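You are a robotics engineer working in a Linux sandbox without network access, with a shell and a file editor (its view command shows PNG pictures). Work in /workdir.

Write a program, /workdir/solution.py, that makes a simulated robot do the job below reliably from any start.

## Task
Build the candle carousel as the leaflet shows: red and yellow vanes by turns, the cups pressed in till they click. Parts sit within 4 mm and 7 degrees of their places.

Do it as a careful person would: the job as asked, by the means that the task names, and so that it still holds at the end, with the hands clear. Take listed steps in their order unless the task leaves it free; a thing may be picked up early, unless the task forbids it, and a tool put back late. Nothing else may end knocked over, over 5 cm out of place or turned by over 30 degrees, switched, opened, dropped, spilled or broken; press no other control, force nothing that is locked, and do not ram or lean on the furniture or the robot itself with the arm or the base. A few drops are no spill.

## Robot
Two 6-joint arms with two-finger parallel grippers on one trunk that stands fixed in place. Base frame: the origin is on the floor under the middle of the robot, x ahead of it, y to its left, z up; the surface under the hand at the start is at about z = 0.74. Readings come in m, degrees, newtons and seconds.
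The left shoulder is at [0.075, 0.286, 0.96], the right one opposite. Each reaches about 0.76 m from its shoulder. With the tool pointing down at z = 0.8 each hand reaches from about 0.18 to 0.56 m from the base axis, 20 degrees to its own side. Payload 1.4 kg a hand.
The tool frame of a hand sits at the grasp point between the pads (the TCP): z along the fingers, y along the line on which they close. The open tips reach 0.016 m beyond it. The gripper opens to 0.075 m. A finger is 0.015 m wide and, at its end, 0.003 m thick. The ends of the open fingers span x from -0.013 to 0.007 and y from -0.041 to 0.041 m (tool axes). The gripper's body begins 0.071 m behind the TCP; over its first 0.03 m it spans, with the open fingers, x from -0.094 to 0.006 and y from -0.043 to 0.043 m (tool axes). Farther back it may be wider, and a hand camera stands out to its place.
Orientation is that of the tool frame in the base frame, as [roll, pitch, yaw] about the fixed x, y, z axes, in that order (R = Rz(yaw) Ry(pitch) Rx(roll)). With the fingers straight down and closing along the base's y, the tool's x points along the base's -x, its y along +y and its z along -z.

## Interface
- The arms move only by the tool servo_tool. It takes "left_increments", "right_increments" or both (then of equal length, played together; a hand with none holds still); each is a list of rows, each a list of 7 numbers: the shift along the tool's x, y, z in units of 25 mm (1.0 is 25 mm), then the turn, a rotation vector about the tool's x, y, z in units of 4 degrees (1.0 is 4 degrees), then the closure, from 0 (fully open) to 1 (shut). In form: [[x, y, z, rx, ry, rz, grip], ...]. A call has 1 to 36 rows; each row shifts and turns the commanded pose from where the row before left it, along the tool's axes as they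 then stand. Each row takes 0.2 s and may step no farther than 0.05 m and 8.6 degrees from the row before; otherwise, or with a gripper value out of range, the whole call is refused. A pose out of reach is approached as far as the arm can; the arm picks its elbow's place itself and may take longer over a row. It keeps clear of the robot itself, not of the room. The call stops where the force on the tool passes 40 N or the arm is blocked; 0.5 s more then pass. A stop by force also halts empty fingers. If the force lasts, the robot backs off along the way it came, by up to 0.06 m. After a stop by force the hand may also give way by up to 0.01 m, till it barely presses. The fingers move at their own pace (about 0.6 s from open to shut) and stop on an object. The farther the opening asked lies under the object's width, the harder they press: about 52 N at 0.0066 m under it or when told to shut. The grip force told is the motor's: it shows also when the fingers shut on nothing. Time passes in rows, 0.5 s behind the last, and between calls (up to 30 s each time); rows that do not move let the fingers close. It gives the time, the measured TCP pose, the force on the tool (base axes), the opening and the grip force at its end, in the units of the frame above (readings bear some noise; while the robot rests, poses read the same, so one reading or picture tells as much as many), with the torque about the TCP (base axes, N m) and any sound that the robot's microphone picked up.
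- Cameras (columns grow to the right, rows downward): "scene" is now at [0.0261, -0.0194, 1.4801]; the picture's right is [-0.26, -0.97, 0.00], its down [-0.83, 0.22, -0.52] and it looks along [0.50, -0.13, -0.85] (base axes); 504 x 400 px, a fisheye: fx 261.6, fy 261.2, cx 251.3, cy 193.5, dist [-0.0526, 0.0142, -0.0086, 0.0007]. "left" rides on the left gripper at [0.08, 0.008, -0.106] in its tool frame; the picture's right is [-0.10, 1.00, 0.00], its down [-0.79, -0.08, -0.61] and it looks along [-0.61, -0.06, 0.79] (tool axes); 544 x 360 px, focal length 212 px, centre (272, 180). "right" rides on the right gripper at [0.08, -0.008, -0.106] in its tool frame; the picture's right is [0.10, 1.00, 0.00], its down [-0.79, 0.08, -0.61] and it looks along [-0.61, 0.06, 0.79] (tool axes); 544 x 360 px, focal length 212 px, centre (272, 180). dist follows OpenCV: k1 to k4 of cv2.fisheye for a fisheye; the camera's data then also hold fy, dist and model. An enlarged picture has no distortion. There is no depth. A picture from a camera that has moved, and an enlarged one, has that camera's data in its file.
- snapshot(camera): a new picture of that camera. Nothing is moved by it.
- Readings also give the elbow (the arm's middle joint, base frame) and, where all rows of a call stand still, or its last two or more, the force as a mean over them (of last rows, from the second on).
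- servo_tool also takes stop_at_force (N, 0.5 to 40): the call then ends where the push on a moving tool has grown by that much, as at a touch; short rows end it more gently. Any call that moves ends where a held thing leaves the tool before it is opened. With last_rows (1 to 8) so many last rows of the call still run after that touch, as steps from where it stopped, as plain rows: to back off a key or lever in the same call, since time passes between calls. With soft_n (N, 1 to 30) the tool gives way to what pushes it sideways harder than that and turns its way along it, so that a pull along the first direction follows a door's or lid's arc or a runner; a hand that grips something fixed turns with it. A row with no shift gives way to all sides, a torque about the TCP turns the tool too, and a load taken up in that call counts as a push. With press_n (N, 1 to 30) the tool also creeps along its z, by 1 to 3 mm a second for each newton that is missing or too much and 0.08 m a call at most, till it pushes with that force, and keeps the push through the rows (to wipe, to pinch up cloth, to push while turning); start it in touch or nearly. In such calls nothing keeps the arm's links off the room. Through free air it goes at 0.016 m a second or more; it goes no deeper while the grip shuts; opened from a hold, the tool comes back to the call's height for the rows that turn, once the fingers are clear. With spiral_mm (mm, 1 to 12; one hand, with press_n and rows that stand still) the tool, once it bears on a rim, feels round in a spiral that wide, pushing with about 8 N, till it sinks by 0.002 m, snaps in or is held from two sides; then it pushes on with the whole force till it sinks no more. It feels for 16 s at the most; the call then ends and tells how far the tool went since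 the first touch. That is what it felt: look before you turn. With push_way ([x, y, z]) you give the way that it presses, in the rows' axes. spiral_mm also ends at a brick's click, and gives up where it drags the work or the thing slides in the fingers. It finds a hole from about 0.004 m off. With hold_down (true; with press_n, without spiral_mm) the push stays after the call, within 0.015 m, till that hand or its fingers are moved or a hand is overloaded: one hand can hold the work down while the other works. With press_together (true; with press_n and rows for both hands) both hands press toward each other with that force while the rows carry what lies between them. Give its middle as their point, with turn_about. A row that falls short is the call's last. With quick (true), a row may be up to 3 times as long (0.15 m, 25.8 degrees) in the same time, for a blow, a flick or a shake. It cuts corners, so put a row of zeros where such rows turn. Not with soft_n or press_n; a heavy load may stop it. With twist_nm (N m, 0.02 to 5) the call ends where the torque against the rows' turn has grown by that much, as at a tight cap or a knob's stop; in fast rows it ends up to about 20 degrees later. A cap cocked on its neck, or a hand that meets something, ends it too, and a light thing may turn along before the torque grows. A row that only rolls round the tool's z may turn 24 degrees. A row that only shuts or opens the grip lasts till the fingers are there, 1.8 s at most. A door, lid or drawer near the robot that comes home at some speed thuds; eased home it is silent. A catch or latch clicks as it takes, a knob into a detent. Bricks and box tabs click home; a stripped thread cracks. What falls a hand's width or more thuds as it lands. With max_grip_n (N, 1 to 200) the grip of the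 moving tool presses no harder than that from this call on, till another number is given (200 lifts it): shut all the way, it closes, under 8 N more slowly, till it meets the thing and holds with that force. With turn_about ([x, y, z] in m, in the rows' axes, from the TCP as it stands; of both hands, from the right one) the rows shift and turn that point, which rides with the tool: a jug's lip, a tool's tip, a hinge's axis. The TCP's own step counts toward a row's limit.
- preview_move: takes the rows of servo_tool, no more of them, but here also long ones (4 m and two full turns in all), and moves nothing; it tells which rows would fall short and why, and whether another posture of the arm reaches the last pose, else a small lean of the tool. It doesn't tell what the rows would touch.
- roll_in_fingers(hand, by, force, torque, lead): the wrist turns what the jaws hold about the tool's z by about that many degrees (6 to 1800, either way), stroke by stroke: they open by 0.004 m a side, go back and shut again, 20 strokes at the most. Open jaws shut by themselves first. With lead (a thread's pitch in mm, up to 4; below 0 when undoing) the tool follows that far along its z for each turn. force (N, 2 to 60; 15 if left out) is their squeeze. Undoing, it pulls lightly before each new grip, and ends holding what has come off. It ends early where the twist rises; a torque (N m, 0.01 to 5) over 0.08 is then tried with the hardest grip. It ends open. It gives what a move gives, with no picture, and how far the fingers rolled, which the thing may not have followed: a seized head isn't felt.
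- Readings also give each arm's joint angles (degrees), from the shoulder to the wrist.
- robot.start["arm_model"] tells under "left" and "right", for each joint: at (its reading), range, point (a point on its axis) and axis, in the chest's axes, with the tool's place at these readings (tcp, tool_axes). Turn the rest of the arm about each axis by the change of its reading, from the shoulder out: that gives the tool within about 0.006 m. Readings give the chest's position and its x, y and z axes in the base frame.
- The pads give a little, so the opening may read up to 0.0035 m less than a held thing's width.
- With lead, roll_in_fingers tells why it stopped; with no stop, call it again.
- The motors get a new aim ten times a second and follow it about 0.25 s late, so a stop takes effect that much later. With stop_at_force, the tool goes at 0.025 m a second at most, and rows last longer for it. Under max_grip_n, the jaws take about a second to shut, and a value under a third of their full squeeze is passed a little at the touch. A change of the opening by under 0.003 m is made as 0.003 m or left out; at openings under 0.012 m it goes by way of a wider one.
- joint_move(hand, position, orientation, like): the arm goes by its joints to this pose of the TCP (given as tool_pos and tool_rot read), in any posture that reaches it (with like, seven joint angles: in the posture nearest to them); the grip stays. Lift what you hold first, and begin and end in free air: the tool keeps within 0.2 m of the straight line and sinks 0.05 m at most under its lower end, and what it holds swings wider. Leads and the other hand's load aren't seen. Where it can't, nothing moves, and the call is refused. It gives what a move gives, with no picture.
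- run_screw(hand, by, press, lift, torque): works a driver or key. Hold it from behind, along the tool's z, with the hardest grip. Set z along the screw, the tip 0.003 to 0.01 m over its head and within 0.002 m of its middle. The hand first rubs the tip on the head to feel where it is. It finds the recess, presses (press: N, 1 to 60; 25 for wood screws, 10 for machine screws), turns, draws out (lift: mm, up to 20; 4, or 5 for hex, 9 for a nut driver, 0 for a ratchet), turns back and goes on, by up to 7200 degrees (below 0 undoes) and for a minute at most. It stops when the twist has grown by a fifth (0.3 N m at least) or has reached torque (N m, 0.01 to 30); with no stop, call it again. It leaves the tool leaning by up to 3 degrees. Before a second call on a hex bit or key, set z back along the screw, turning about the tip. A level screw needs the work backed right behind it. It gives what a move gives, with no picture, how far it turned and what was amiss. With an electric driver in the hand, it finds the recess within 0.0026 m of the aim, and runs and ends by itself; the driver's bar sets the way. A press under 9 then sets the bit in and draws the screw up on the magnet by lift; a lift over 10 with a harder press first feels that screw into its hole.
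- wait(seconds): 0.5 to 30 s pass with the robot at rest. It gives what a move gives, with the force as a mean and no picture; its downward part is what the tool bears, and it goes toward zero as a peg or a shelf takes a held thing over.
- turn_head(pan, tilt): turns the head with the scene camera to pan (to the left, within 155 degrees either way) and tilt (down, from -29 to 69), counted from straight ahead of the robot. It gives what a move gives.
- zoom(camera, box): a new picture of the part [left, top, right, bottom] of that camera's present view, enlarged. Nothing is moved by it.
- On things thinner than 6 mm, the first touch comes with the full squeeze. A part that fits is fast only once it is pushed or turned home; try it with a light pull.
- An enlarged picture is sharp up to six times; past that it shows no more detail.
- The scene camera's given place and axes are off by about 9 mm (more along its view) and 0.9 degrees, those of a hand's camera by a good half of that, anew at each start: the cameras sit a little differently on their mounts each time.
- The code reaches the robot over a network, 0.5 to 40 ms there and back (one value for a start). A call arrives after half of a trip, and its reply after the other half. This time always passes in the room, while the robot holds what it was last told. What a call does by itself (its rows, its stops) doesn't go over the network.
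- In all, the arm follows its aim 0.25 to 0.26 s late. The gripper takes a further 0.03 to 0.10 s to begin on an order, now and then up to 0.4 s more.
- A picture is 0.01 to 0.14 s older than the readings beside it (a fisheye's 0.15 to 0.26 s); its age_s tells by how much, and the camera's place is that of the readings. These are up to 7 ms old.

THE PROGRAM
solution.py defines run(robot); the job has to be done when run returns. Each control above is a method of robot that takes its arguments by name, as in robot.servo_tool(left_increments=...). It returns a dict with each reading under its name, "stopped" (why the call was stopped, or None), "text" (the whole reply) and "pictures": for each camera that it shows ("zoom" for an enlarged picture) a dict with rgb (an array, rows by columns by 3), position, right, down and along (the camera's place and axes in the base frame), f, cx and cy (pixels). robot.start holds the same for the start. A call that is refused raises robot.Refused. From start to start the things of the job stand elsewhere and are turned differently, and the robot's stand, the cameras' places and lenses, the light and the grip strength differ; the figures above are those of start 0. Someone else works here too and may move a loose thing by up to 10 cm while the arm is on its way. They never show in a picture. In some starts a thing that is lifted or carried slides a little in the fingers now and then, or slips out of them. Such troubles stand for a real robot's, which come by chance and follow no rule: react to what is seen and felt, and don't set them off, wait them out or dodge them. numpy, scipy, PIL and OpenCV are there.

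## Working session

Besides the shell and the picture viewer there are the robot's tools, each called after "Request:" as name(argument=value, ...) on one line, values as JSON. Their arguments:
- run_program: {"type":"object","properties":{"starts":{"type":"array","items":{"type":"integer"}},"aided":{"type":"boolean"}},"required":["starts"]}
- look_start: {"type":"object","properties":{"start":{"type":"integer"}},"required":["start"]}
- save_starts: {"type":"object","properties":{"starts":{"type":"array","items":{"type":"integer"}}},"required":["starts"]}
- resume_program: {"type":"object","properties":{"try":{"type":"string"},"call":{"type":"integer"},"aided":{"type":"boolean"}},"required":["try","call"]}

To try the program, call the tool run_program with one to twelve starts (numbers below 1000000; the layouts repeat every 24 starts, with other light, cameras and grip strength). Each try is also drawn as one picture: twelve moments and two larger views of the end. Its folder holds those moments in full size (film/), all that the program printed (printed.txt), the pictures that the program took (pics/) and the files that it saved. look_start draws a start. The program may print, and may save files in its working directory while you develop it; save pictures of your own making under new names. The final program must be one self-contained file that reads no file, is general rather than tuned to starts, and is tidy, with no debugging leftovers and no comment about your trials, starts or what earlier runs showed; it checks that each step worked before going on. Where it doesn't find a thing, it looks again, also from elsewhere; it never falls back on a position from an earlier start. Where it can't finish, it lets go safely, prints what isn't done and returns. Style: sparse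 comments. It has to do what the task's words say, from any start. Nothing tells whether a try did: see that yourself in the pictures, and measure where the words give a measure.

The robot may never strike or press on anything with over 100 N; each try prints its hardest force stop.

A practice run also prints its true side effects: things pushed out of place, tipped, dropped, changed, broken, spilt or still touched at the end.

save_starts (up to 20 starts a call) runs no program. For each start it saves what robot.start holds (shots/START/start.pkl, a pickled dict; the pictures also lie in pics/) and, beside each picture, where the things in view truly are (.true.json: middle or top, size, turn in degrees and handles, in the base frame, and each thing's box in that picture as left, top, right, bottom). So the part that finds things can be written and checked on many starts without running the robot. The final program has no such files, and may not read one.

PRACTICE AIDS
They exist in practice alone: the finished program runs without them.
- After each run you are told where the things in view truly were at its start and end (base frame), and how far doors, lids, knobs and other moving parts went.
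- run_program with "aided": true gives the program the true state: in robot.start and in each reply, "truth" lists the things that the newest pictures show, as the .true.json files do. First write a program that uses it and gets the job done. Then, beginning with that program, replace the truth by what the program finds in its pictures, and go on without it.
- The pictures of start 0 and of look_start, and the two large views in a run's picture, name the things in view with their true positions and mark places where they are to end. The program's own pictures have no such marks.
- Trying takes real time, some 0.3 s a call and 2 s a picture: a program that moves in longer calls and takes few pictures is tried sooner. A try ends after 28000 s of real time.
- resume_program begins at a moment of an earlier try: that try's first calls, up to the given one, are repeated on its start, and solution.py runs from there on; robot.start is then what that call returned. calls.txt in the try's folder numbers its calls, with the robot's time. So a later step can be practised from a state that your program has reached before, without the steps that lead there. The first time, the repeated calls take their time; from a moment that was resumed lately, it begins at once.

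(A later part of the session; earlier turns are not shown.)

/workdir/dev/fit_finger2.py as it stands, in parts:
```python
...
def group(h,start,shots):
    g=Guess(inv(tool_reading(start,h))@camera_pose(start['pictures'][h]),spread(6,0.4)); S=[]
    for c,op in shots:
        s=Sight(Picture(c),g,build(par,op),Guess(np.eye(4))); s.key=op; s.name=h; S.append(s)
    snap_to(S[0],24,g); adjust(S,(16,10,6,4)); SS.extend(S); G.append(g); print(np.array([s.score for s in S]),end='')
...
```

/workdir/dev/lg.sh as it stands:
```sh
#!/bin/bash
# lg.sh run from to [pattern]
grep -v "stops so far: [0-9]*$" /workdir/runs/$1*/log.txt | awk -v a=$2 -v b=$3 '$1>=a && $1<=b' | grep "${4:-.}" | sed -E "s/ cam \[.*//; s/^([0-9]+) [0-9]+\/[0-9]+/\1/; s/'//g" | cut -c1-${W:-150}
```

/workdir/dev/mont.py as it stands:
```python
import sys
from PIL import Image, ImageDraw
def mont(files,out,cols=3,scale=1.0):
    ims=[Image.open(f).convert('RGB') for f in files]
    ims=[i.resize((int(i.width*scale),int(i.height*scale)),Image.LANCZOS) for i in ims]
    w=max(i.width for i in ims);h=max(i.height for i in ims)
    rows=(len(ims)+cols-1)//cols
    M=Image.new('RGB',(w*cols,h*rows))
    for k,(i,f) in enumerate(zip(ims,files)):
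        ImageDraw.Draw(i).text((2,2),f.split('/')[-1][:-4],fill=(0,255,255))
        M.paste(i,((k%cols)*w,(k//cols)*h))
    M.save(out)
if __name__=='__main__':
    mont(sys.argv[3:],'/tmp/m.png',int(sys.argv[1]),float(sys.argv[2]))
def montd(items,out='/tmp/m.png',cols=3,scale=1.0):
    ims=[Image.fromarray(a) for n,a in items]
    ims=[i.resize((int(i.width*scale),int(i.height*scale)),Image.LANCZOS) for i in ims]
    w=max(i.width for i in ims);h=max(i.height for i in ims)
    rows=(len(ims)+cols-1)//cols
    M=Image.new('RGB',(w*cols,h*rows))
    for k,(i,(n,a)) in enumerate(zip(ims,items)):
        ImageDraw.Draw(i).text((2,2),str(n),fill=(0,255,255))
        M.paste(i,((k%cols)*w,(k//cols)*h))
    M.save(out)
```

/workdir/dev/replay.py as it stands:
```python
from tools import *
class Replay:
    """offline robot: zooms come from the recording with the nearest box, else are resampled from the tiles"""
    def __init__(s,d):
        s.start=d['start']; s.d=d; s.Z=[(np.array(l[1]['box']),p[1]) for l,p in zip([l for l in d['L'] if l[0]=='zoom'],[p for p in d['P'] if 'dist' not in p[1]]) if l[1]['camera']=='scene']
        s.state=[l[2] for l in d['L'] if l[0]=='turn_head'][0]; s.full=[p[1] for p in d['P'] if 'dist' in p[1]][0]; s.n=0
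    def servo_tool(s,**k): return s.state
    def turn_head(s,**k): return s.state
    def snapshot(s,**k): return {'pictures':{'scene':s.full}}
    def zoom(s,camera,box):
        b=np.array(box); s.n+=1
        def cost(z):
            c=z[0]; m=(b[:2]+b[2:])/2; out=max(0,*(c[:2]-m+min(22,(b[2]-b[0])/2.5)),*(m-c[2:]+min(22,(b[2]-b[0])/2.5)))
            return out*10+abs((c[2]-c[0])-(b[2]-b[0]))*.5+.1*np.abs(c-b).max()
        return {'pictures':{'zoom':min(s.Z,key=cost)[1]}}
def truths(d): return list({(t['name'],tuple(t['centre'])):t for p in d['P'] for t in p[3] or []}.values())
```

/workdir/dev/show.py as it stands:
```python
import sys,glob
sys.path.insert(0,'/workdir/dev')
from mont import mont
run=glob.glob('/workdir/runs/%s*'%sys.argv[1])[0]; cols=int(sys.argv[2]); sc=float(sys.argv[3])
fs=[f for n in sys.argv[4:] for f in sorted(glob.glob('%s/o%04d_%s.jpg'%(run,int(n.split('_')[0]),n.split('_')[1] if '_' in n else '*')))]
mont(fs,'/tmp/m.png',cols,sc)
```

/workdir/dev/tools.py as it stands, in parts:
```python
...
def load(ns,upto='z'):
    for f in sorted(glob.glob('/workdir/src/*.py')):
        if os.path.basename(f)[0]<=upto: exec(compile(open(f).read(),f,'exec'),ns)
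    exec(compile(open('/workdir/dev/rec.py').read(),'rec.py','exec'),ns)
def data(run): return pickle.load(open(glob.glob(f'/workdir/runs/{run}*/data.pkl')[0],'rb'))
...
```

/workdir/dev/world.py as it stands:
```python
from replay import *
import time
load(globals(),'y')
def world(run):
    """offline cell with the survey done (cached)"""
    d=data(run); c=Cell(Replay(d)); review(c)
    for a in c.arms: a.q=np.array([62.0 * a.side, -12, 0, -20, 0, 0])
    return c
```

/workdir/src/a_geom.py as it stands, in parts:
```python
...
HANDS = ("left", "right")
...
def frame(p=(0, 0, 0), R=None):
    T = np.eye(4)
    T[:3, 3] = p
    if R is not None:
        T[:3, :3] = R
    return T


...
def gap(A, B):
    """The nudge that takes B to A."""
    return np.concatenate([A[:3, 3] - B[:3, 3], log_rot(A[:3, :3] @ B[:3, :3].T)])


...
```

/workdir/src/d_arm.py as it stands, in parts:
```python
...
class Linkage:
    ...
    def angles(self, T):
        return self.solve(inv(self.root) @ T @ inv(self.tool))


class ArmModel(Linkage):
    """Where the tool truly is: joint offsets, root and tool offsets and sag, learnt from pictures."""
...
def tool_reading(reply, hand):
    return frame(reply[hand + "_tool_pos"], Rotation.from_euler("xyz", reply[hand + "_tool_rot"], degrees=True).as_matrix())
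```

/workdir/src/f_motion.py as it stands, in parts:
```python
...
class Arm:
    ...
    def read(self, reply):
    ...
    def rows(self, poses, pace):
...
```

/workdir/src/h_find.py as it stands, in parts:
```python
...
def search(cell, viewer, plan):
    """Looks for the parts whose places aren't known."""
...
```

```bash
cd /workdir; for s in 3 7 8 11; do tail -n1 runs/023_start$s/log.txt | cut -c1-100; tail -n2 runs/023_start$s/printed.txt; done
```

```text
1262 1923/2946 carousel [0.67 0.66 0.67 0.70 0.77 0.70 0.68 0.64 0.70 0.47 0.71 0.57 0.73 0.64 0.71 
the yellow vane doesn't sit right
{'turntable': 1, 'pumpkin': 3, 'cup': 3, 'candle': 3, 'hub': 1, 'red vane': 3, 'yellow vane': 3} cpu 272
2053 2918/4336 gone red vane 0.09
    ~~~~~~~~~~~~~~~~~~^^^^^^^
ValueError: list.remove(x): x not in list
1066 1508/2483 TROUBLE there is no way to bring the yellow vane to its place
there is no way to bring the yellow vane to its place
{'turntable': 1, 'pumpkin': 3, 'cup': 3, 'candle': 3, 'hub': 1, 'red vane': 3, 'yellow vane': 2} cpu 228
1719 2722/3611 TROUBLE there is no way to bring the pumpkin to its place
there is no way to bring the pumpkin to its place
{'turntable': 1, 'pumpkin': 2, 'cup': 3, 'candle': 3, 'hub': 1, 'red vane': 3, 'yellow vane': 2} cpu 348
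```

```bash
cd /workdir; W=200 dev/lg.sh 023_start7 1560 1585 | grep -v CHECK;  W=200 dev/lg.sh 023_start7 1696 1776 'observe\|TROUBLE\|misfit\|rest\|down'; W=200 dev/lg.sh 023_start7 1984 2050 | grep -v CHECK
```

```text
1560 ROUTE candle 0.24 held left 0.00 [-2.1 -0.4 64.0]  left 0.24 0 lean 43.87 49.06
1564 over True 1.00 31.40 0.20
1568 observe [cup, candle] [0.74 0.49 0.59 0.16] 0 [-2.5 1.1 -0.1 0.2 0.2 -3.9] [1.4 -0.0 -0.1 -0.4 -3.3 -0.2]
1568 misfit 5.15 31.57 3.41
1570 over True 1.37 23.33 0.12
1572 observe [cup, candle] [0.76 0.53 0.55 0.18] 0 [-0.1 0.4 1.0 -0.1 0.0 5.3] [-0.42 0.21 -0.04 -0.01 -0.06 -0.43]
1572 misfit 1.43 22.26 0.24
1578 over False 1.14 18.06 0.30
1579 enter 1.31 13.45 0.16 F [-0.1 0.2 1.5]
1580 enter 0.72 10.64 0.32 F [-1.0 1.9 -0.2]
1581 down 0.94 1.32 0.36 F [0.3 -1.1 0.6]
1582 bear 3 1.51 0.02 0.23 F [1.8 -1.2 1.4]
1582 rest 1.51 0.02 0.23 F [1.8 -1.2 1.4]
1584 observe [cup, candle] [0.72 0.42 0.54 0.05] 0 [-0.5 0.4 -1.3 0.2 0.1 3.4] [-8.0 1.5 0.2 2.0 9.3 0.1]
1584 misfit 9.09 1.44 9.54
1584 TROUBLE the candle doesnt show where it should
1703 observe [cup, candle] [0.71 0.47 0.47 0.17] 0 [-3.0 -0.1 -0.3 0.2 0.2 -2.5] [1.0 0.2 0.1 0.4 -2.2 -0.2]
1703 misfit 5.38 31.33 2.60
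1709 observe [cup, candle] [0.71 0.50 0.47 0.19] 0 [-0.4 -0.5 0.6 -0.0 -0.1 5.2] [-0.29 0.15 -0.06 -0.12 0.01 -0.58]
1709 misfit 1.54 21.43 0.46
1718 down 0.52 4.74 0.52 F [-0.60 0.30 0.60]
1721 rest 2.15 0.74 1.10 F [0.40 -0.90 -0.40]
1723 observe [cup, candle] [0.68 0.53 0.53 0.05] 0 [0.7 -1.6 -0.5 -0.1 -0.1 -1.1] [-1.9 -0.3 0.3 -0.1 1.2 0.7]
1723 misfit 3.94 1.53 2.13
1731 observe [cup, candle] [0.69 0.50 0.48 0.17] 0 [-0.7 1.3 1.5 0.1 -0.2 -4.3] [1.8 0.2 -0.1 0.2 -1.3 -0.3]
1731 misfit 3.32 21.33 1.34
1738 down 1.26 1.56 0.62 F [-0.90 0.20 0.80]
1739 rest 2.48 -1.23 0.82 F [1.00 -0.90 0.50]
1741 observe [cup, candle] [0.68 0.45 0.48 0.05] 0 [0.4 0.3 -2.5 -0.1 0.1 1.3] [-1.4 0.1 0.1 -0.1 1.3 -1.2]
1741 misfit 4.37 1.39 1.94
1741 TROUBLE the candle doesnt show where it should
1759 observe [cup, candle] [0.72 0.46 0.62 0.21] 0 [-2.8 0.6 -0.2 -0.1 0.1 4.3] [0.93 -0.04 -0.35 0.02 -0.49 0.33]
1759 misfit 1.98 30.89 0.99
1765 observe [cup, candle] [0.71 0.49 0.66 0.18] 0 [0.1 -0.2 0.9 0.0 -0.1 4.8] [-0.19 -0.08 0.10 -0.15 -0.15 0.78]
1765 misfit 1.42 19.70 0.57
1771 down 1.17 4.88 0.30 F [-0.90 0.90 0.90]
1773 rest 3.35 -1.62 1.08 F [1.9 -1.5 2.4]
1775 observe [cup, candle] [0.69 0.42 0.62 0.02] 0 [-0.2 -0.2 -3.2 0.3 0.2 2.3] [-1.5 0.1 0.2 0.2 1.2 -1.9]
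1775 misfit 4.77 1.75 2.14
1775 TROUBLE the candle doesnt show where it should
1984 ROUTE red vane 1.13 held left 0.00 [7.6 -0.4 30.5]  left 1.13 0 lean 38.08 40.54
1987 over True 1.03 28.11 0.41
1991 observe [hub, red vane] [0.70 0.76 0.70 0.62] 0 [-1.1 1.5 0.4 0.5 -0.8 0.8] [2.2 -1.3 -0.6 -0.2 -0.1 -0.1]
1991 misfit 4.77 27.27 1.17
1996 over True 1.22 21.38 0.54
1998 observe [hub, red vane] [0.69 0.71 0.70 0.63] 0 [0.18 0.43 0.25 0.07 -0.05 0.09] [0.14 -0.08 -0.19 -0.01 0.25 0.28]
1998 misfit 1.62 20.95 0.74
2004 over False 1.30 13.74 0.54
2005 enter 0.64 12.21 0.50 F [1.2 -1.2 0.3]
2006 enter 0.70 10.91 0.49 F [0.60 0.20 -0.30]
2007 rubbed 3.32 0.14 1.26 F [0.10 -0.50 -0.50]
2007 down 3.32 0.14 1.26 F [0.10 -0.50 -0.50]
2008 bear 3 2.94 -0.58 1.06 F [0.9 -0.4 2.7]
2008 rest 2.94 -0.58 1.06 F [0.9 -0.4 2.7]
2010 observe [hub, red vane] [0.62 0.72 0.57 0.62] 0 [-2.9 0.5 -0.8 -0.5 2.6 -0.3] [0.09 -0.13 0.19 -0.14 0.01 0.03]
2010 misfit 0.24 1.06 2.08
2016 observe [hub, red vane] [0.71 0.38 0.70 0.37] 0 [2.9 -0.0 0.9 0.3 0.1 -5.3] [3.0 -0.1 2.2 6.6 -1.1 -2.8]
2016 final 1.97 1.38 6.90 ([0.577, -0.005, 0.962], 3, -31.0, [0.938, 0.987])
2016 TROUBLE the red vane doesnt sit right
2022 carousel [0.78 0.67 0.63 0.63 0.76 0.76 0.70 0.61 0.63 0.72 0.61 0.77 0.67] [0.51 0.04] [62.0, -87.0, 29.4]
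2023 ROUTE red vane 0.55 loose right 0.28 [54.6 -2.6 28.7]  right 0.27 0 lean 66.59 61.03
2026 closer red vane 0.46 [-3.6 -9.9 2.0 1.3 -1.2 3.4]
2030 at grasp [-0.13 0.55 -0.02 0.06 -0.35 -0.38]
2031 closed red vane 1.90 1.50 28.40
2035 load 0.58 [1.0 -0.9 9.6 1.9 -6.0 -0.3] 1.90
2036 ROUTE red vane 0.23 held right 0.00 [58.2 -6.5 30.7]  right 0.23 0 lean 68.32 63.16
2038 over True 0.98 27.45 0.41
2042 observe [hub, red vane] [0.15 0.59 0.21 0.71] 0 [0.1 0.1 3.3 0.2 0.4 -8.3] [0.2 0.8 -0.3 1.4 0.3 3.1]
2042 misfit 4.33 23.42 11.16
2042 TROUBLE the hub doesnt show where it should
2047 load 0.61 [-0.9 -0.0 0.6 0.7 -4.4 0.5] 1.90
```

```bash
cd /workdir/dev; python3 show.py 023_start7 2 0.9 1572 1584 2010 2016
```

```text
(no output)
```

View /tmp/m.png

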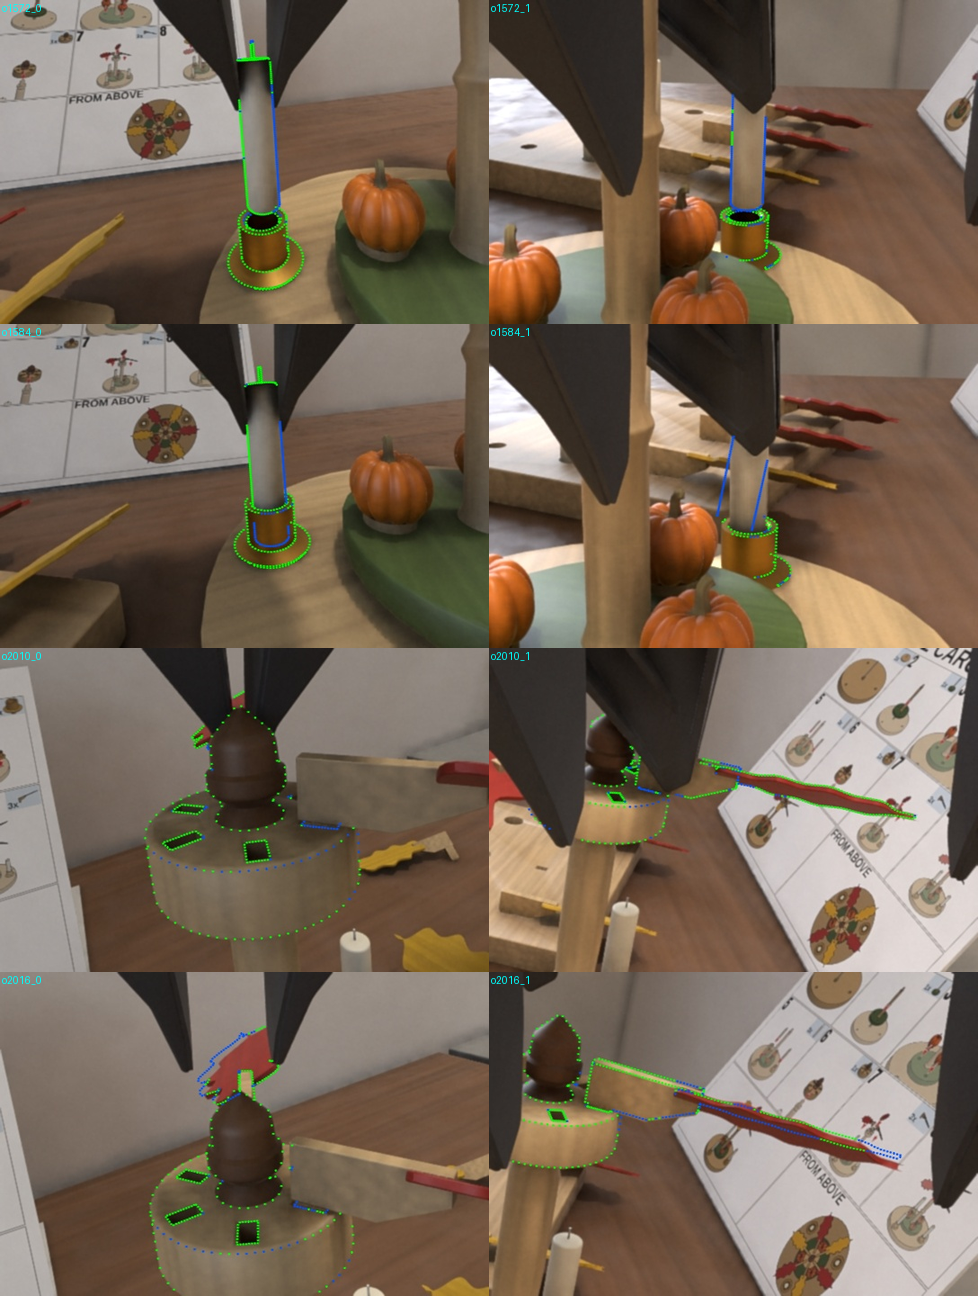

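```bash
cd /workdir; W=150 dev/lg.sh 023_start11 0 9999 'ROUTE\|TROUBLE\|CRANK\|gone\|changed\|final\|TEXT' | cut -c1-130 | awk '!/no way to bring/ || c++<2' | head -130
```

```text
70 ROUTE turntable 1.31 loose right 0.66 [-1.3 0.8 121.3]  right 0.66 0 lean 50.09 50.00
82 ROUTE turntable 0.22 held right 0.00 [-0.8 0.7 119.1]  right 0.22 0 lean 48.72 50.11
118 final 0.29 1.31 0.17 ([0.514, 0.038, 0.862], 0, 115.0, [0.766, 0.957])
125 ROUTE pumpkin 1.24 loose right 0.48 [-6.0 -3.4 32.8]  right 0.76 0 lean 50.09 50.09
137 ROUTE pumpkin 0.58 held right 0.00 [-4.5 -1.8 34.9]  right 0.58 0 lean 50.00 53.05
163 final 0.96 0.80 0.19 ([0.477, 0.019, 0.793], 0, -143.0, [0.768, 0.818])
170 ROUTE pumpkin 1.38 loose left 0.63 [2.4 6.5 32.8]  left 0.75 0 lean 50.03 50.13
185 ROUTE pumpkin 0.73 held left 0.00 [1.9 5.5 31.5]  left 0.73 0 lean 48.88 51.30
211 final 0.57 0.81 0.50 ([0.508, 0.079, 0.793], 0, -77.0, [0.768, 0.818])
218 ROUTE pumpkin 1.71 loose right 0.52 [-3.4 -6.0 32.8]  right 1.19 -40 lean 50.04 50.07
218 CRANK -40 -40 right 0.77 pumpkin [0.51 -0.02 0.81] 25.45
237 ROUTE pumpkin 1.29 loose right 0.52 [-3.4 -6.0 32.8]  right 0.77 0 lean 50.04 50.08
251 ROUTE pumpkin 0.59 held right 0.00 [-3.2 -5.3 32.8]  right 0.59 0 lean 49.01 50.46
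280 final 3.37 0.23 1.15 ([0.536, 0.003, 0.793], 0, 67.0, [0.768, 0.818])
280 TROUBLE the pumpkin doesnt sit right
287 ROUTE pumpkin 2.21 loose right 0.94 [-6.0 -5.0 31.5]  right 1.27 -40 lean 61.00 60.28
287 CRANK -40 -40 left 0.86 pumpkin [0.50 0.09 0.80] 43.15
304 changed pumpkin
306 ROUTE pumpkin 1.23 loose right 0.48 [-5.3 -4.4 32.8]  right 0.75 0 lean 49.97 50.09
309 ROUTE pumpkin 1.40 loose right 0.65 [-5.3 -4.4 32.8]  right 0.75 0 lean 50.05 50.09
321 ROUTE pumpkin 0.63 held right 0.00 [-5.0 -3.7 32.8]  right 0.63 0 lean 50.14 51.52
349 final 2.20 0.90 0.70 ([0.511, -0.002, 0.793], 0, 26.0, [0.768, 0.818])
356 ROUTE cup 1.20 loose left 0.54 [-2.9 -3.4 35.8]  left 0.66 0 lean 30.09 30.00
370 ROUTE cup 0.48 held left 0.00 [-2.1 -2.9 35.9]  left 0.48 0 lean 30.42 30.40
390 TEXT servo_tool heard: snap
397 final 1.18 0.16 0.56 ([0.324, 0.446, 0.756], 43, -128.0, [0.726, 0.786])
404 ROUTE cup 1.25 loose left 0.56 [-0.0 -4.5 35.8]  left 0.70 0 lean 30.08 30.00
418 ROUTE cup 0.55 held left 0.00 [0.3 -2.6 35.3]  left 0.55 0 lean 30.86 29.77
436 TEXT servo_tool heard: snap
443 final 0.47 -0.10 1.44 ([0.324, 0.446, 0.756], 43, -128.0, [0.726, 0.786])
450 ROUTE cup 2.41 loose left 1.15 [4.4 5.3 33.8]  left 1.26 0 lean 30.65 50.00
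462 ROUTE cup 1.02 held left 0.00 [5.0 5.9 34.5]  left 1.02 0 lean 31.44 49.97
485 TEXT servo_tool heard: snap | stops so far: 1 | stopped in row 4 (left hand): the arm was blocked; the commanded pose is now t
492 final 0.29 -0.37 0.26 ([0.594, -0.015, 0.766], 0, 122.0, [0.748, 0.783])
499 ROUTE candle 0.49 loose left 0.25 [-1.0 0.8 63.5]  left 0.24 0 lean 40.14 40.00
514 ROUTE candle 0.22 held left 0.00 [-2.7 2.2 63.3]  left 0.22 0 lean 42.85 47.91
543 final 0.20 1.11 0.34 ([0.52, 0.134, 0.808], 0, -55.0, [0.767, 0.849])
550 ROUTE candle 0.53 loose left 0.26 [-0.8 -1.0 63.5]  left 0.27 0 lean 42.03 40.00
563 ROUTE candle 0.23 held left 0.00 [-2.1 -2.6 62.6]  left 0.23 0 lean 42.55 47.60
589 final 0.36 0.84 0.27 ([0.428, -0.005, 0.808], 0, 145.0, [0.767, 0.849])
596 ROUTE candle 0.84 loose left 0.38 [-1.3 1.1 63.0]  left 0.46 0 lean 60.37 60.00
613 ROUTE candle 0.40 held left 0.00 [0.4 -0.8 64.3]  left 0.40 0 lean 59.77 60.77
648 final 0.52 1.36 0.07 ([0.594, -0.015, 0.808], 0, -29.0, [0.767, 0.849])
655 ROUTE hub 2.38 loose right 1.62 [-1.2 -6.8 16.8]  right 0.77 0 lean 49.89 50.16
658 ROUTE hub 2.20 loose left 1.51 [-1.0 5.7 17.9]  left 0.69 0 lean 40.21 40.17
661 TROUBLE the hub isnt where it was
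668 ROUTE hub 2.38 loose left 1.62 [4.2 1.5 18.8]  left 0.76 0 lean 29.98 30.20
680 ROUTE hub 0.40 held left 0.00 [2.6 0.9 18.8]  left 0.40 0 lean 29.69 29.70
767 TROUBLE the hub doesnt go into its place
777 ROUTE hub 0.40 held left 0.00 [2.4 1.0 18.7]  left 0.40 0 lean 29.99 30.50
803 final 0.74 3.25 1.09 ([0.514, 0.038, 0.965], 0, 25.0, [0.941, 0.989])
803 TROUBLE the hub doesnt sit right
810 ROUTE hub 1.12 loose left 0.56 [1.2 -0.4 12.5]  left 0.56 0 lean 39.83 40.08
824 ROUTE hub 0.31 held left 0.00 [-0.5 0.2 12.7]  left 0.31 0 lean 40.10 40.86
847 final 0.37 2.94 0.85 ([0.514, 0.038, 0.965], 0, 26.0, [0.941, 0.989])
854 ROUTE red vane 0.99 loose right 0.69 [53.6 -2.4 28.6]  right 0.30 0 lean 62.15 61.49
867 ROUTE red vane 0.25 held right 0.00 [56.2 1.8 26.1]  right 0.25 0 lean 64.88 63.21
890 final 0.50 1.17 2.32 ([0.572, -0.009, 0.96], 6, -39.0, [0.933, 0.986])
896 changed yellow vane
898 ROUTE red vane 2.77 loose left 0.98 [2.1 -0.0 34.8] meet right 0.59 0 lean 9.41 84.10
911 ROUTE red vane 1.79 held left 0.00 [0.7 -0.4 33.9] meet right 0.59 0 lean 8.91 84.10
912 TROUBLE no clear way for the right arm
919 ROUTE red vane 1.85 held left 0.00 [5.3 -0.3 32.4] meet right 0.62 0 lean 30.61 89.28
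940 ROUTE red vane 0.54 held right 0.00 [59.0 0.7 26.9]  right 0.54 0 lean 54.29 88.90
965 final 1.55 1.05 3.47 ([0.445, 0.011, 0.963], 3, -158.0, [0.939, 0.986])
972 ROUTE red vane 3.04 loose left 1.32 [6.9 -0.0 32.4]  left 1.73 -100 lean 39.01 40.88
972 CRANK -100 -80 left 0.86 red vane [0.45 -0.03 0.97] 26.57
991 ROUTE red vane 2.54 loose left 1.32 [6.9 -0.0 32.4]  left 1.22 0 lean 39.01 40.93
1006 ROUTE red vane 1.12 held left 0.00 [7.3 -0.2 31.1]  left 1.12 0 lean 39.19 41.02
1035 final 0.88 1.03 2.27 ([0.589, 0.041, 0.963], 3, 2.0, [0.939, 0.986])
1042 ROUTE yellow vane 1.67 loose right 0.77 [89.6 -2.4 28.6]  right 0.90 0 lean 61.38 61.68
1056 ROUTE yellow vane 0.59 held right 0.00 [89.6 -8.2 29.4]  right 0.59 0 lean 61.85 59.30
1085 final 0.14 2.07 1.08 ([0.549, -0.028, 0.963], 3, -62.0, [0.939, 0.986])
1092 ROUTE yellow vane 2.97 loose left 1.27 [6.9 -0.0 32.4]  left 1.69 -80 lean 38.91 40.29
1092 CRANK -80 -80 right 0.88 red vane [0.50 -0.06 0.97] 29.79
1110 ROUTE yellow vane 2.45 loose left 1.27 [6.9 -0.0 32.4]  left 1.18 0 lean 38.91 40.54
1124 ROUTE yellow vane 0.97 held left 0.00 [8.4 -0.3 30.8]  left 0.97 0 lean 38.63 40.36
1153 final 0.38 1.32 1.80 ([0.583, 0.011, 0.963], 3, -21.0, [0.939, 0.986])
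1160 ROUTE yellow vane 5.72 loose right 3.56 [21.3 10.8 22.5] meet left 0.97 60 lean 50.29 70.94
1160 CRANK 60 60 left 0.72 red vane [0.45 0.11 0.97] 25.36
1178 ROUTE yellow vane 5.27 loose right 3.56 [21.3 10.8 22.5] meet left 0.55 0 lean 50.29 67.02
1192 ROUTE yellow vane 1.87 held right 0.00 [24.9 11.2 22.7] meet left 0.50 0 lean 52.31 70.84
1209 ROUTE yellow vane 0.34 held left 0.00 [71.6 -2.8 27.7]  left 0.34 0 lean 58.23 69.58
1236 final 4.74 -2.12 2.15 ([0.446, 0.065, 0.963], 3, 158.0, [0.939, 0.986])
1236 TROUBLE the yellow vane doesnt sit right
1243 ROUTE yellow vane 1.03 loose left 0.45 [57.4 -0.9 27.7]  left 0.58 0 lean 79.45 79.90
1245 TROUBLE the yellow vane isnt where it was
1279 TROUBLE no yellow vane is to be seen
1317 TROUBLE no yellow vane is to be seen
1356 TROUBLE no yellow vane is to be seen
1390 TROUBLE no yellow vane is to be seen
1425 TROUBLE no yellow vane is to be seen
1460 TROUBLE no yellow vane is to be seen
1499 TROUBLE no yellow vane is to be seen
1533 TROUBLE no yellow vane is to be seen
1568 TROUBLE no yellow vane is to be seen
1607 TROUBLE no yellow vane is to be seen
1642 ROUTE yellow vane 1.64 loose right 0.60 [56.5 -2.0 28.4]  right 1.04 100 lean 56.51 66.87
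1642 CRANK 100 80 right 0.89 red vane [0.42 0.02 0.97] 35.18
1661 gone pumpkin 0.03
1683 TROUBLE there is no way to bring the pumpkin to its place
1689 TROUBLE there is no way to bring the pumpkin to its place
```

```bash
cd /workdir/dev; cat > t_block.py <<'E'
import pickle,sys,numpy as np,glob,re
np.set_printoptions(precision=1,suppress=True,linewidth=200)
for run in sorted(glob.glob('/workdir/runs/02[0-3]*')):
    try: L=pickle.load(open(run+'/data.pkl','rb'))['L']
    except Exception as e: continue
    log=open(run+'/log.txt').read().split('\n')
    bear={int(l.split()[0]):l.split()[3] for l in log if ' bear ' in l}
    cups=False; acc=None; shown=0
    for i,(name,kw,st,text,n,tr) in enumerate(L):
        if n in bear and int(bear[n])>=9 and int(bear[n])!=10:
            h=[k for k in kw if 'incr' in k][0].split('_')[0]; rows=np.array(kw[h+'_increments'])
            if bear[n]=='9': acc=np.zeros(6)
            acc=acc+rows[:,:6].sum(0)*[25,25,25,4,4,4]
            bl='blocked' in text
            if (bl or 'snap' in text or int(bear[n])>=15) and shown<9:
                shown+=1
                print(run[-10:],n,h[0],bear[n],len(rows),'cum',acc,'|%.0f mm %.1f deg|'%(np.linalg.norm(acc[:3]),np.linalg.norm(acc[3:])),np.array(st[h+'_contact_force']),np.array(st[h+'_tool_pos'])*1000,'BLOCK '+re.search(r'row \d+',text).group(0) if bl else '','snap' if 'snap' in text else '')
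E
python3 t_block.py
```

```text
23_start11 389 l 15 3 cum [ 61.  -37.4  24.6   6.6  10.2  -3.9] |76 mm 12.8 deg| [ 1.  -1.2 13.3] [516.8 133.1 785.4]  
23_start11 390 l 20 3 cum [ 81.1 -49.5  34.8   8.9  13.7  -5.1] |101 mm 17.1 deg| [ 0.5 -0.6 17.6] [515.8 133.5 783. ]  snap
23_start11 435 l 15 3 cum [ 62.5 -36.7  25.6   6.2  10.6  -4. ] |77 mm 12.9 deg| [-1.7 -0.1 12.7] [427.3  -8.5 787.2]  
23_start11 436 l 20 3 cum [ 82.1 -47.8  35.5   8.2  14.   -5.1] |101 mm 17.1 deg| [-1.4 -0.3 17. ] [425.4  -8.3 784.7]  snap
23_start11 484 l 15 4 cum [106.4  35.3  29.5  -4.9  14.9  11.2] |116 mm 19.3 deg| [-0.6  0.7 11.9] [577.3 -29.6 787.8]  
23_start11 485 l 20 4 cum [140.8  45.3  42.5  -6.6  19.8  14.4] |154 mm 25.4 deg| [-2.7  2.2  4.3] [580.8 -28.2 792.5] BLOCK row 4 snap
023_start3 376 l 15 3 cum [ 63.7 -31.5  17.4   4.9  11.   -3.3] |73 mm 12.5 deg| [ 1.   1.1 13.2] [475.3 186.1 782.3]  
023_start3 377 l 20 3 cum [ 84.6 -41.4  24.5   6.7  14.9  -4.4] |97 mm 16.9 deg| [ 2.3 -0.5 16.3] [473.6 186.1 780.3]  snap
023_start3 420 l 15 3 cum [ 62.1 -28.4  15.2   4.7  11.6  -3.5] |70 mm 13.0 deg| [-0.3  1.1 13.5] [397.5  40.1 784.8]  
023_start3 421 l 20 2 cum [ 82.8 -37.2  21.8   6.3  15.3  -4.6] |93 mm 17.2 deg| [-0.5  0.  17.5] [395.8  40.7 782.6]  snap
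023_start3 473 l 15 4 cum [80.  32.2 29.8 -5.8 12.3  7.1] |91 mm 15.4 deg| [-0.4  0.5 10.2] [555.3  35.1 782.1]  
023_start3 474 l 20 3 cum [106.3  42.3  43.4  -7.8  16.5   9.1] |122 mm 20.4 deg| [ 0.6 -1.1 14.2] [554.6  35.  780.9]  
023_start3 475 l 25 3 cum [132.5  52.9  57.5 -10.   20.8  11.2] |154 mm 25.6 deg| [ 0.1 -1.1  4.3] [558.7  34.2 784.7] BLOCK row 3 snap
023_start7 519 l 15 4 cum [ 84.  -16.7  28.7   3.2  14.5  -2.5] |90 mm 15.1 deg| [ 0.2 -0.2 14.7] [553.2 122.3 780.8]  
023_start7 520 l 20 3 cum [111.4 -22.2  40.4   4.3  19.4  -3.2] |121 mm 20.2 deg| [-1.5 -0.4 18.9] [552.1 123.9 778.6]  snap
023_start7 562 l 15 3 cum [ 57.4 -30.9  19.8   5.3  10.2  -3.9] |68 mm 12.1 deg| [-0.7  0.  12.6] [417.   36.  781.1]  
023_start7 563 l 20 2 cum [ 76.6 -40.4  28.    7.1  13.6  -5.1] |91 mm 16.1 deg| [ 0.3 -0.7 17.5] [416.2  36.4 779.4]  snap
023_start7 611 r 15 5 cum [131.9 -23.2   9.6   3.3  22.   -4.5] |134 mm 22.7 deg| [ 0.4 -0.9  1. ] [560.2 -50.2 779. ] BLOCK row 5 
023_start7 703 r 15 5 cum [117.   27.7  13.6  -3.8  18.9   8.1] |121 mm 20.9 deg| [0.2 0.1 1.9] [561.3 -53.8 778.9] BLOCK row 5 
023_start7 801 r 15 5 cum [135.2   5.5   8.5  -0.9  23.    3. ] |136 mm 23.2 deg| [ 0.3 -0.1  0.3] [560.5 -52.3 778.6] BLOCK row 5 
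023_start7 901 r 15 5 cum [126.9 -21.2   9.    3.   22.   -3.8] |129 mm 22.5 deg| [-0.8 -1.5  1.4] [559.6 -50.6 778.7] BLOCK row 5 
023_start7 1001 r 15 5 cum [119.4  27.2  12.5  -3.5  19.1   8.6] |123 mm 21.3 deg| [-0.7 -0.6  1.7] [560.9 -54.4 778.9] BLOCK row 5 
023_start8 316 l 15 3 cum [ 77.9 -33.2  28.4   6.1  12.6  -4.6] |89 mm 14.7 deg| [-1.7 -0.9 13.6] [528.3  84.  785.5]  
023_start8 317 l 20 3 cum [101.1 -42.5  39.6   7.9  16.5  -5.9] |117 mm 19.2 deg| [ 1.6 -0.7 18.1] [527.   83.6 783.5]  snap
023_start8 363 l 15 4 cum [ 83.2 -36.    2.1   4.   14.7  -8.9] |91 mm 17.6 deg| [ 0.3 -1.  13.3] [384.6   1.1 787.1]  
023_start8 364 l 20 3 cum [111.5 -47.9   4.2   5.5  19.7 -11.5] |121 mm 23.5 deg| [1.  0.5 1.4] [386.5  -2.4 790.2] BLOCK row 3 snap
023_start8 409 r 15 4 cum [94.9 31.6 23.8 -5.3 16.1  5.9] |103 mm 18.0 deg| [-1.1 -0.3 15.6] [534.2 -95.9 778.1]  
023_start8 410 r 20 3 cum [124.2  40.4  33.6  -6.9  21.2   7.5] |135 mm 23.5 deg| [-1.6  0.8 19.7] [532.2 -97.  775.5]  snap
```

```bash
cd /workdir; cat src/d_arm.py; head -30 dev/t_fake.py; head -12 dev/tools.py
```

```text
# ---------------------------------------------------------------- the arms

def turns(axis, degrees):
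    a = np.radians(degrees)
    i, j = (axis + 1) % 3, (axis + 2) % 3
    T = np.tile(np.eye(4), np.shape(a) + (1, 1))
    T[..., i, i] = T[..., j, j] = np.cos(a)
    T[..., j, i], T[..., i, j] = np.sin(a), -np.sin(a)
    return T


class Linkage:
    """The arm as its motors read it. Joints: swivel, shoulder, elbow, wrist pitch, wrist side, roll."""
    AXES = (2, 1, 1, 1, 0, 2)
    SQUARE = np.array([0, 0, 90, 90, 90, 0.0])

    def __init__(self, model, chest):
        used = [i for i, a in enumerate(model["axis"]) if np.any(a)]
        at, limits, point, axis = (np.array(model[k], float)[used] for k in ("at", "range", "point", "axis"))
        moved, points, signs = np.eye(4), [], []
        for i in range(6):
            points.append(apply(moved, point[i]))
            signs.append(np.sign((moved[:3, :3] @ axis[i])[self.AXES[i]]))
            moved = moved @ frame(point[i]) @ turn(axis[i], self.SQUARE[i] - at[i]) @ frame(-point[i])
        wrist = np.array([points[5][0], points[0][1], points[4][2]])
        points[0][2] = points[1][2]
        self.root = chest @ frame(points[0])
        self.links = [(b - a) * [1, 0, 1] for a, b in zip(points[:4], points[1:4] + [wrist])]
        self.tool = frame((apply(moved, model["tcp"]) - wrist) * [1, 0, 1], np.diag([-1.0, 1, -1]))
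        self.limits = np.sort((limits - self.SQUARE[:, None]) * np.array(signs)[:, None], axis=1)

    def chain(self, q, root):
        T, frames = root, []
        for i, axis in enumerate(self.AXES):
            if 0 < i < 5:
                T = T @ frame(self.links[i - 1])
            T = T @ turns(axis, q[..., i])
            frames.append(T)
        return frames

    def pose(self, q):
        return self.chain(q, self.root)[-1] @ self.tool

    def solve(self, W):
        """Joint angles for wrist frames given in the root's axes; NaN beyond reach."""
        swivel = np.degrees(np.arctan2(W[..., 1, 3], W[..., 0, 3]))
        W = turns(2, -swivel) @ W
        side = -np.arcsin(np.clip(W[..., 1, 2], -1, 1))
        pitch = np.arctan2(W[..., 0, 2], W[..., 2, 2])
        roll = np.arctan2(W[..., 1, 0], W[..., 1, 1])
        shoulder, upper, fore, drop = (v[2] + 1j * v[0] for v in self.links)
        aim = W[..., 2, 3] + 1j * W[..., 0, 3] - drop * np.exp(1j * pitch) - shoulder
        cos = (np.abs(aim) ** 2 - abs(upper) ** 2 - abs(fore) ** 2) / (2 * abs(upper) * abs(fore))
        elbow = np.where(np.abs(cos) < 1, np.arccos(np.clip(cos, -1, 1)), np.nan) - np.angle(fore / upper)
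        lift = np.angle(aim) - np.angle(upper + fore * np.exp(1j * elbow))
        bend = wrap(np.degrees(pitch - lift - elbow) + 90) - 90
        return np.stack([swivel, np.degrees(lift), np.degrees(elbow), bend, np.degrees(side), np.degrees(roll)], -1)

    def angles(self, T):
        return self.solve(inv(self.root) @ T @ inv(self.tool))


class ArmModel(Linkage):
    """Where the tool truly is: joint offsets, root and tool offsets and sag, learnt from pictures."""

    def __init__(self, model, chest):
        super().__init__(model, chest)
        self.forget()

    def forget(self):
        self.errors = np.concatenate([np.zeros(18), [0.15, 0.08, 0.15]])
        self.doubt = np.diag(np.concatenate([[1, 1.2, 1, 2, 2, 2.5], [22, 18, 6, 0.5, 0.5, 0.8],
                                             [2, 2, 2, 0.4, 0.4, 0.4], [0.2, 0.2, 0.2]]) ** 2)

    def offsets(self, errors):
        scale = np.array([MM] * 3 + [np.pi / 180] * 3)
        return nudge(self.root, errors[6:12] * scale), self.tool @ nudge(np.eye(4), errors[12:18] * scale)

    def slack(self, q, errors):
        upper, fore, hand = np.moveaxis(np.radians(np.cumsum(q[..., 1:4], -1)), -1, 0)
        load = np.stack([1.2 * np.sin(upper) + 0.9 * np.cos(fore), 0.9 * np.cos(fore), -1.5 * np.sin(hand)], -1)
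        out = np.zeros(np.shape(q)) + errors[:6]
        out[..., 1:4] += load * errors[18:]
        return out

    def frames(self, q, errors=None):
        errors = self.errors if errors is None else errors
        root, tool = self.offsets(errors)
        frames = self.chain(q + self.slack(q, errors), root)
        return frames + [frames[-1] @ tool]

    def true_pose(self, q):
        return self.frames(q)[-1]

    def joints_for(self, T):
        root, tool = self.offsets(self.errors)
        q = self.solve(inv(root) @ T @ inv(tool))
        return q - self.slack(q, self.errors)

    def room(self, q):
        """Degrees left before the nearest joint limit; -inf beyond reach."""
        return np.nan_to_num(np.minimum(q - self.limits[:, 0], self.limits[:, 1] - q).min(-1), nan=-np.inf)

    def jacobian(self, q, point):
        frames = self.frames(q)
        axes = np.array([T[:3, a] for T, a in zip(frames, self.AXES)])
        return np.hstack([cross(axes, point - np.array([T[:3, 3] for T in frames[:6]])), axes]).T

    def linearised(self, q, mount):
        seen = self.true_pose(q) @ mount
        H = np.array([gap(self.frames(q, self.errors + 0.01 * e)[-1] @ mount, seen) for e in np.eye(21)]).T / 0.01
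        J = self.jacobian(q, seen[:3, 3]) * np.radians([0.14, 0.04, 0.04, 0.05, 0.06, 0.06])
        return seen, H, J @ J.T + np.linalg.inv(spread(0.4, 0.06))

    def expect(self, q, mount):
        seen, H, play = self.linearised(q, mount)
        return Guess(seen, np.linalg.inv(H @ self.doubt @ H.T + play))

    def learn(self, q, mount, camera):
        """Takes in a camera pose that was fitted starting from `expect`."""
        seen, H, play = self.linearised(q, mount)
        gain = self.doubt @ H.T @ np.linalg.inv(H @ self.doubt @ H.T + play)
        self.errors = self.errors + gain @ gap(camera.pose, seen)
        self.doubt = self.doubt - gain @ (H @ self.doubt @ H.T + play - camera.covariance) @ gain.T


def tool_reading(reply, hand):
    return frame(reply[hand + "_tool_pos"], Rotation.from_euler("xyz", reply[hand + "_tool_rot"], degrees=True).as_matrix())
from fake import *
import world as W
W.SKIP=[a[1:] for a in sys.argv if a[0]=='-']; V='v' in sys.argv
def quiet(*a,**k):
    if V or a[0].isupper() and 'held' not in a[3:4]: note(*a)
W.note=quiet; W.true_of=lambda *a:None
W.Arm.give=lambda s,f:np.zeros(6)
real_review=review
def offline(run):
    r=Fake(data(run)); c=Cell(r); real_review(c)
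    W.review=lambda cell:[cell.park(a) for a in cell.arms]
    W.observe=lambda cell,viewers,known,focus:np.ones(len(known))
    W.look_closer=W.look_at_load=lambda *a:None
    def close(s,t): r.width[s.arm.hand]=s.width; close_on(s,t)
    def let(a,o): r.width[a.hand]=0; let_go(a,o)
    def down(cell,s):
        t=s.arm.load; note('LAY',t.name,s.tool[:3,3],angle((s.tool@s.hold)[:3,2],UP)); lay_down(cell,s); t.pose=lay(cell,t.shape,t.pose,t.middle()+UP); cell.things.append(t)
    W.close_on,W.let_go,W.lay_down=close,let,down
    st=r.servo_tool
    def servo(**k):
        out=st(**k); out['text']='snap'; return out
    r.servo_tool=servo
    return r,c
W.PATIENCE=8
if __name__=='__main__':
  for run in [a for a in sys.argv[1:] if a[0]=='0']:
    r,c=offline(run); t0=time.time(); build(c); print(run,{k:len(c.named(k,'set')) for k in KINDS},r.calls,'calls',r.state['time_s'],'s; cpu',time.time()-t0)
import sys,pickle,glob,os
sys.path.insert(0,'/workdir/dev')
import numpy as np, cv2
from mont import montd
np.set_printoptions(precision=2,suppress=True,linewidth=170)
def load(ns,upto='z'):
    for f in sorted(glob.glob('/workdir/src/*.py')):
        if os.path.basename(f)[0]<=upto: exec(compile(open(f).read(),f,'exec'),ns)
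    exec(compile(open('/workdir/dev/rec.py').read(),'rec.py','exec'),ns)
def data(run): return pickle.load(open(glob.glob(f'/workdir/runs/{run}*/data.pkl')[0],'rb'))
def overlay(sights,scale=1,flip=False,crop=False):
    im=np.clip(sights[0].picture.rgb,0,255).astype(np.uint8); im=cv2.resize(im,None,fx=scale,fy=scale,interpolation=cv2.INTER_CUBIC)
```

```bash
cd /workdir/dev; cat world.py; cat > t_block.py <<'E'
from world import *
import re
for run in sorted(glob.glob('/workdir/runs/023*')):
    D=pickle.load(open(run+'/data.pkl','rb')); L=D['L']; st0=D['start']
    M={h:ArmModel(st0['arm_model'][h],frame(st0['chest position'],np.array(st0['chest axes']).T)) for h in HANDS}
    aim={h:tool_reading(st0,h) for h in HANDS}
    log=open(run+'/log.txt').read().split('\n')
    bear={int(l.split()[0]):l.split()[3] for l in log if ' bear ' in l}; shown=0; prev=None
    for i,(name,kw,st,text,n,tr) in enumerate(L):
        if name=='joint_move': aim[kw['hand']]=frame(kw['position'],Rotation.from_euler('xyz',kw['orientation'],degrees=True).as_matrix())
        if name=='servo_tool':
            for h in HANDS:
                rows=kw.get(h+'_increments')
                if not rows: continue
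                leads=[]
                for r in rows:
                    aim[h]=aim[h]@frame(np.array(r[:3])*.025,Rotation.from_rotvec(np.radians(4*np.array(r[3:6]))).as_matrix())
                    leads.append(M[h].angles(aim[h])-M[h].angles(tool_reading(prev,h)))
                bl='blocked' in text
                if n in bear and int(bear[n])>=15 and shown<12:
                    shown+=1
                    g=gap(aim[h],tool_reading(prev if bl else st,h))
                    print(run[-7:],n,h[0],bear[n],leads[-1] if bl else M[h].angles(aim[h])-M[h].angles(tool_reading(st,h)),'%.0f mm %.1f deg'%(np.linalg.norm(g[:3])*1000,np.degrees(np.linalg.norm(g[3:]))),'Fz',st[h+'_contact_force'][2],'BLOCK' if bl else '','snap' if 'snap' in text else '')
                if 'stopped in' in text: aim[h]=tool_reading(st,h)
        prev=st
E
python3 t_block.py
```

```text
from replay import *
import time
load(globals(),'y')
def world(run):
    """offline cell with the survey done (cached)"""
    d=data(run); c=Cell(Replay(d)); review(c)
    for a in c.arms: a.q=np.array([62.0 * a.side, -12, 0, -20, 0, 0])
    return cTraceback (most recent call last):
  File "/workdir/dev/t_block.py", line 18, in <module>
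    leads.append(M[h].angles(aim[h])-M[h].angles(tool_reading(prev,h)))
                                                 ~~~~~~~~~~~~^^^^^^^^
  File "/workdir/src/d_arm.py", line 130, in tool_reading
    return frame(reply[hand + "_tool_pos"], Rotation.from_euler("xyz", reply[hand + "_tool_rot"], degrees=True).as_matrix())
                 ~~~~~^^^^^^^^^^^^^^^^^^^^
TypeError: 'NoneType' object is not subscriptable
```

```bash
cd /workdir/dev; sed -i 's/shown=0; prev=None/shown=0; prev=st0/' t_block.py; python3 t_block.py
```

```text
start11 389 l 15 [ 0.2  4.4  3.2  4.8  2.6 -0.1] 78 mm 12.7 deg Fz 13.3  
start11 390 l 20 [ 0.2  5.8  4.2  6.4  3.6 -0.0] 101 mm 16.7 deg Fz 17.6  snap
start11 435 l 15 [0.0 4.2 3.1 3.9 3.1 0.1] 72 mm 11.7 deg Fz 12.7  
start11 436 l 20 [0.2 5.6 3.8 5.4 4.0 0.2] 93 mm 15.5 deg Fz 17.0  snap
start11 484 l 15 [ 0.1  5.2  3.7  7.5 -5.0 -0.1] 106 mm 17.1 deg Fz 11.9  
start11 485 l 20 [ 0.0  7.2  4.9 10.0 -7.1 -0.1] 144 mm 23.2 deg Fz 4.3 BLOCK snap
_start3 376 l 15 [-0.2  3.7  3.1  5.4  1.9  0.2] 71 mm 12.4 deg Fz 13.2  
_start3 377 l 20 [-0.2  5.0  3.9  7.4  2.6  0.1] 93 mm 16.4 deg Fz 16.3  snap
_start3 420 l 15 [-0.3  3.8  2.7  5.4  2.0  0.4] 68 mm 12.1 deg Fz 13.5  
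_start3 421 l 20 [-0.3  5.0  3.4  7.2  2.7  0.3] 89 mm 15.9 deg Fz 17.5  snap
_start3 473 l 15 [-0.3  4.6  2.7  6.4 -3.4  0.1] 85 mm 14.1 deg Fz 10.2  
_start3 474 l 20 [-0.4  6.4  3.7  8.3 -4.8  0.2] 115 mm 19.0 deg Fz 14.2  
_start3 475 l 25 [-0.4  8.4  4.8 10.3 -6.3  0.2] 146 mm 24.2 deg Fz 4.3 BLOCK snap
_start7 519 l 15 [0.1 5.2 3.7 5.9 0.9 0.0] 94 mm 14.8 deg Fz 14.7  
_start7 520 l 20 [0.0 6.9 4.7 7.9 1.3 0.4] 121 mm 19.6 deg Fz 18.9  snap
_start7 562 l 15 [-0.2  4.0  3.2  4.0  2.3  0.2] 69 mm 11.6 deg Fz 12.6  
_start7 563 l 20 [-0.1  5.5  3.8  5.9  3.1  0.2] 91 mm 15.6 deg Fz 17.5  snap
_start7 611 r 15 [ 0.3  5.3  3.9 12.3  1.3 -0.3] 130 mm 21.6 deg Fz 1.0 BLOCK 
_start7 703 r 15 [ 0.0  5.7  3.4 11.3 -3.1 -0.2] 122 mm 20.7 deg Fz 1.9 BLOCK 
_start7 801 r 15 [ 0.1  5.6  3.4 12.8 -0.8 -0.0] 129 mm 21.8 deg Fz 0.3 BLOCK 
_start7 901 r 15 [ 0.1  5.4  3.4 12.9  1.1 -0.1] 129 mm 21.7 deg Fz 1.4 BLOCK 
_start7 1001 r 15 [ 0.0  5.6  3.2 11.7 -3.1 -0.1] 122 mm 20.8 deg Fz 1.7 BLOCK 
_start7 1101 r 15 [-0.0  5.6  3.8 12.6 -0.6 -0.1] 132 mm 22.0 deg Fz 1.7 BLOCK 
_start7 1201 r 15 [-0.0  5.8  3.3 12.8  1.3 -0.1] 131 mm 21.9 deg Fz 4.7 BLOCK 
_start7 1307 r 15 [ 0.0  5.7  3.5 11.4 -3.3 -0.1] 124 mm 20.9 deg Fz 2.0 BLOCK 
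_start8 316 l 15 [ 0.1  4.8  3.3  5.0  1.8 -0.1] 83 mm 13.2 deg Fz 13.6  
_start8 317 l 20 [ 0.2  6.4  4.0  6.9  2.5 -0.0] 109 mm 17.5 deg Fz 18.1  snap
_start8 363 l 15 [ 0.2  4.2  2.8  8.9  4.7 -0.1] 88 mm 16.5 deg Fz 13.3  
_start8 364 l 20 [ 0.2  5.6  3.8 12.1  6.3 -0.1] 119 mm 22.4 deg Fz 1.4 BLOCK snap
_start8 409 r 15 [ 0.2  5.5  3.9  7.1 -2.1 -0.5] 102 mm 16.7 deg Fz 15.6  
_start8 410 r 20 [ 0.3  7.2  4.4 10.0 -3.1 -0.4] 131 mm 22.0 deg Fz 19.7  snap
```

```bash
cd /workdir/dev; python3 show.py 023_start7 2 0.9 250 269 459 469
```

```text
(no output)
```

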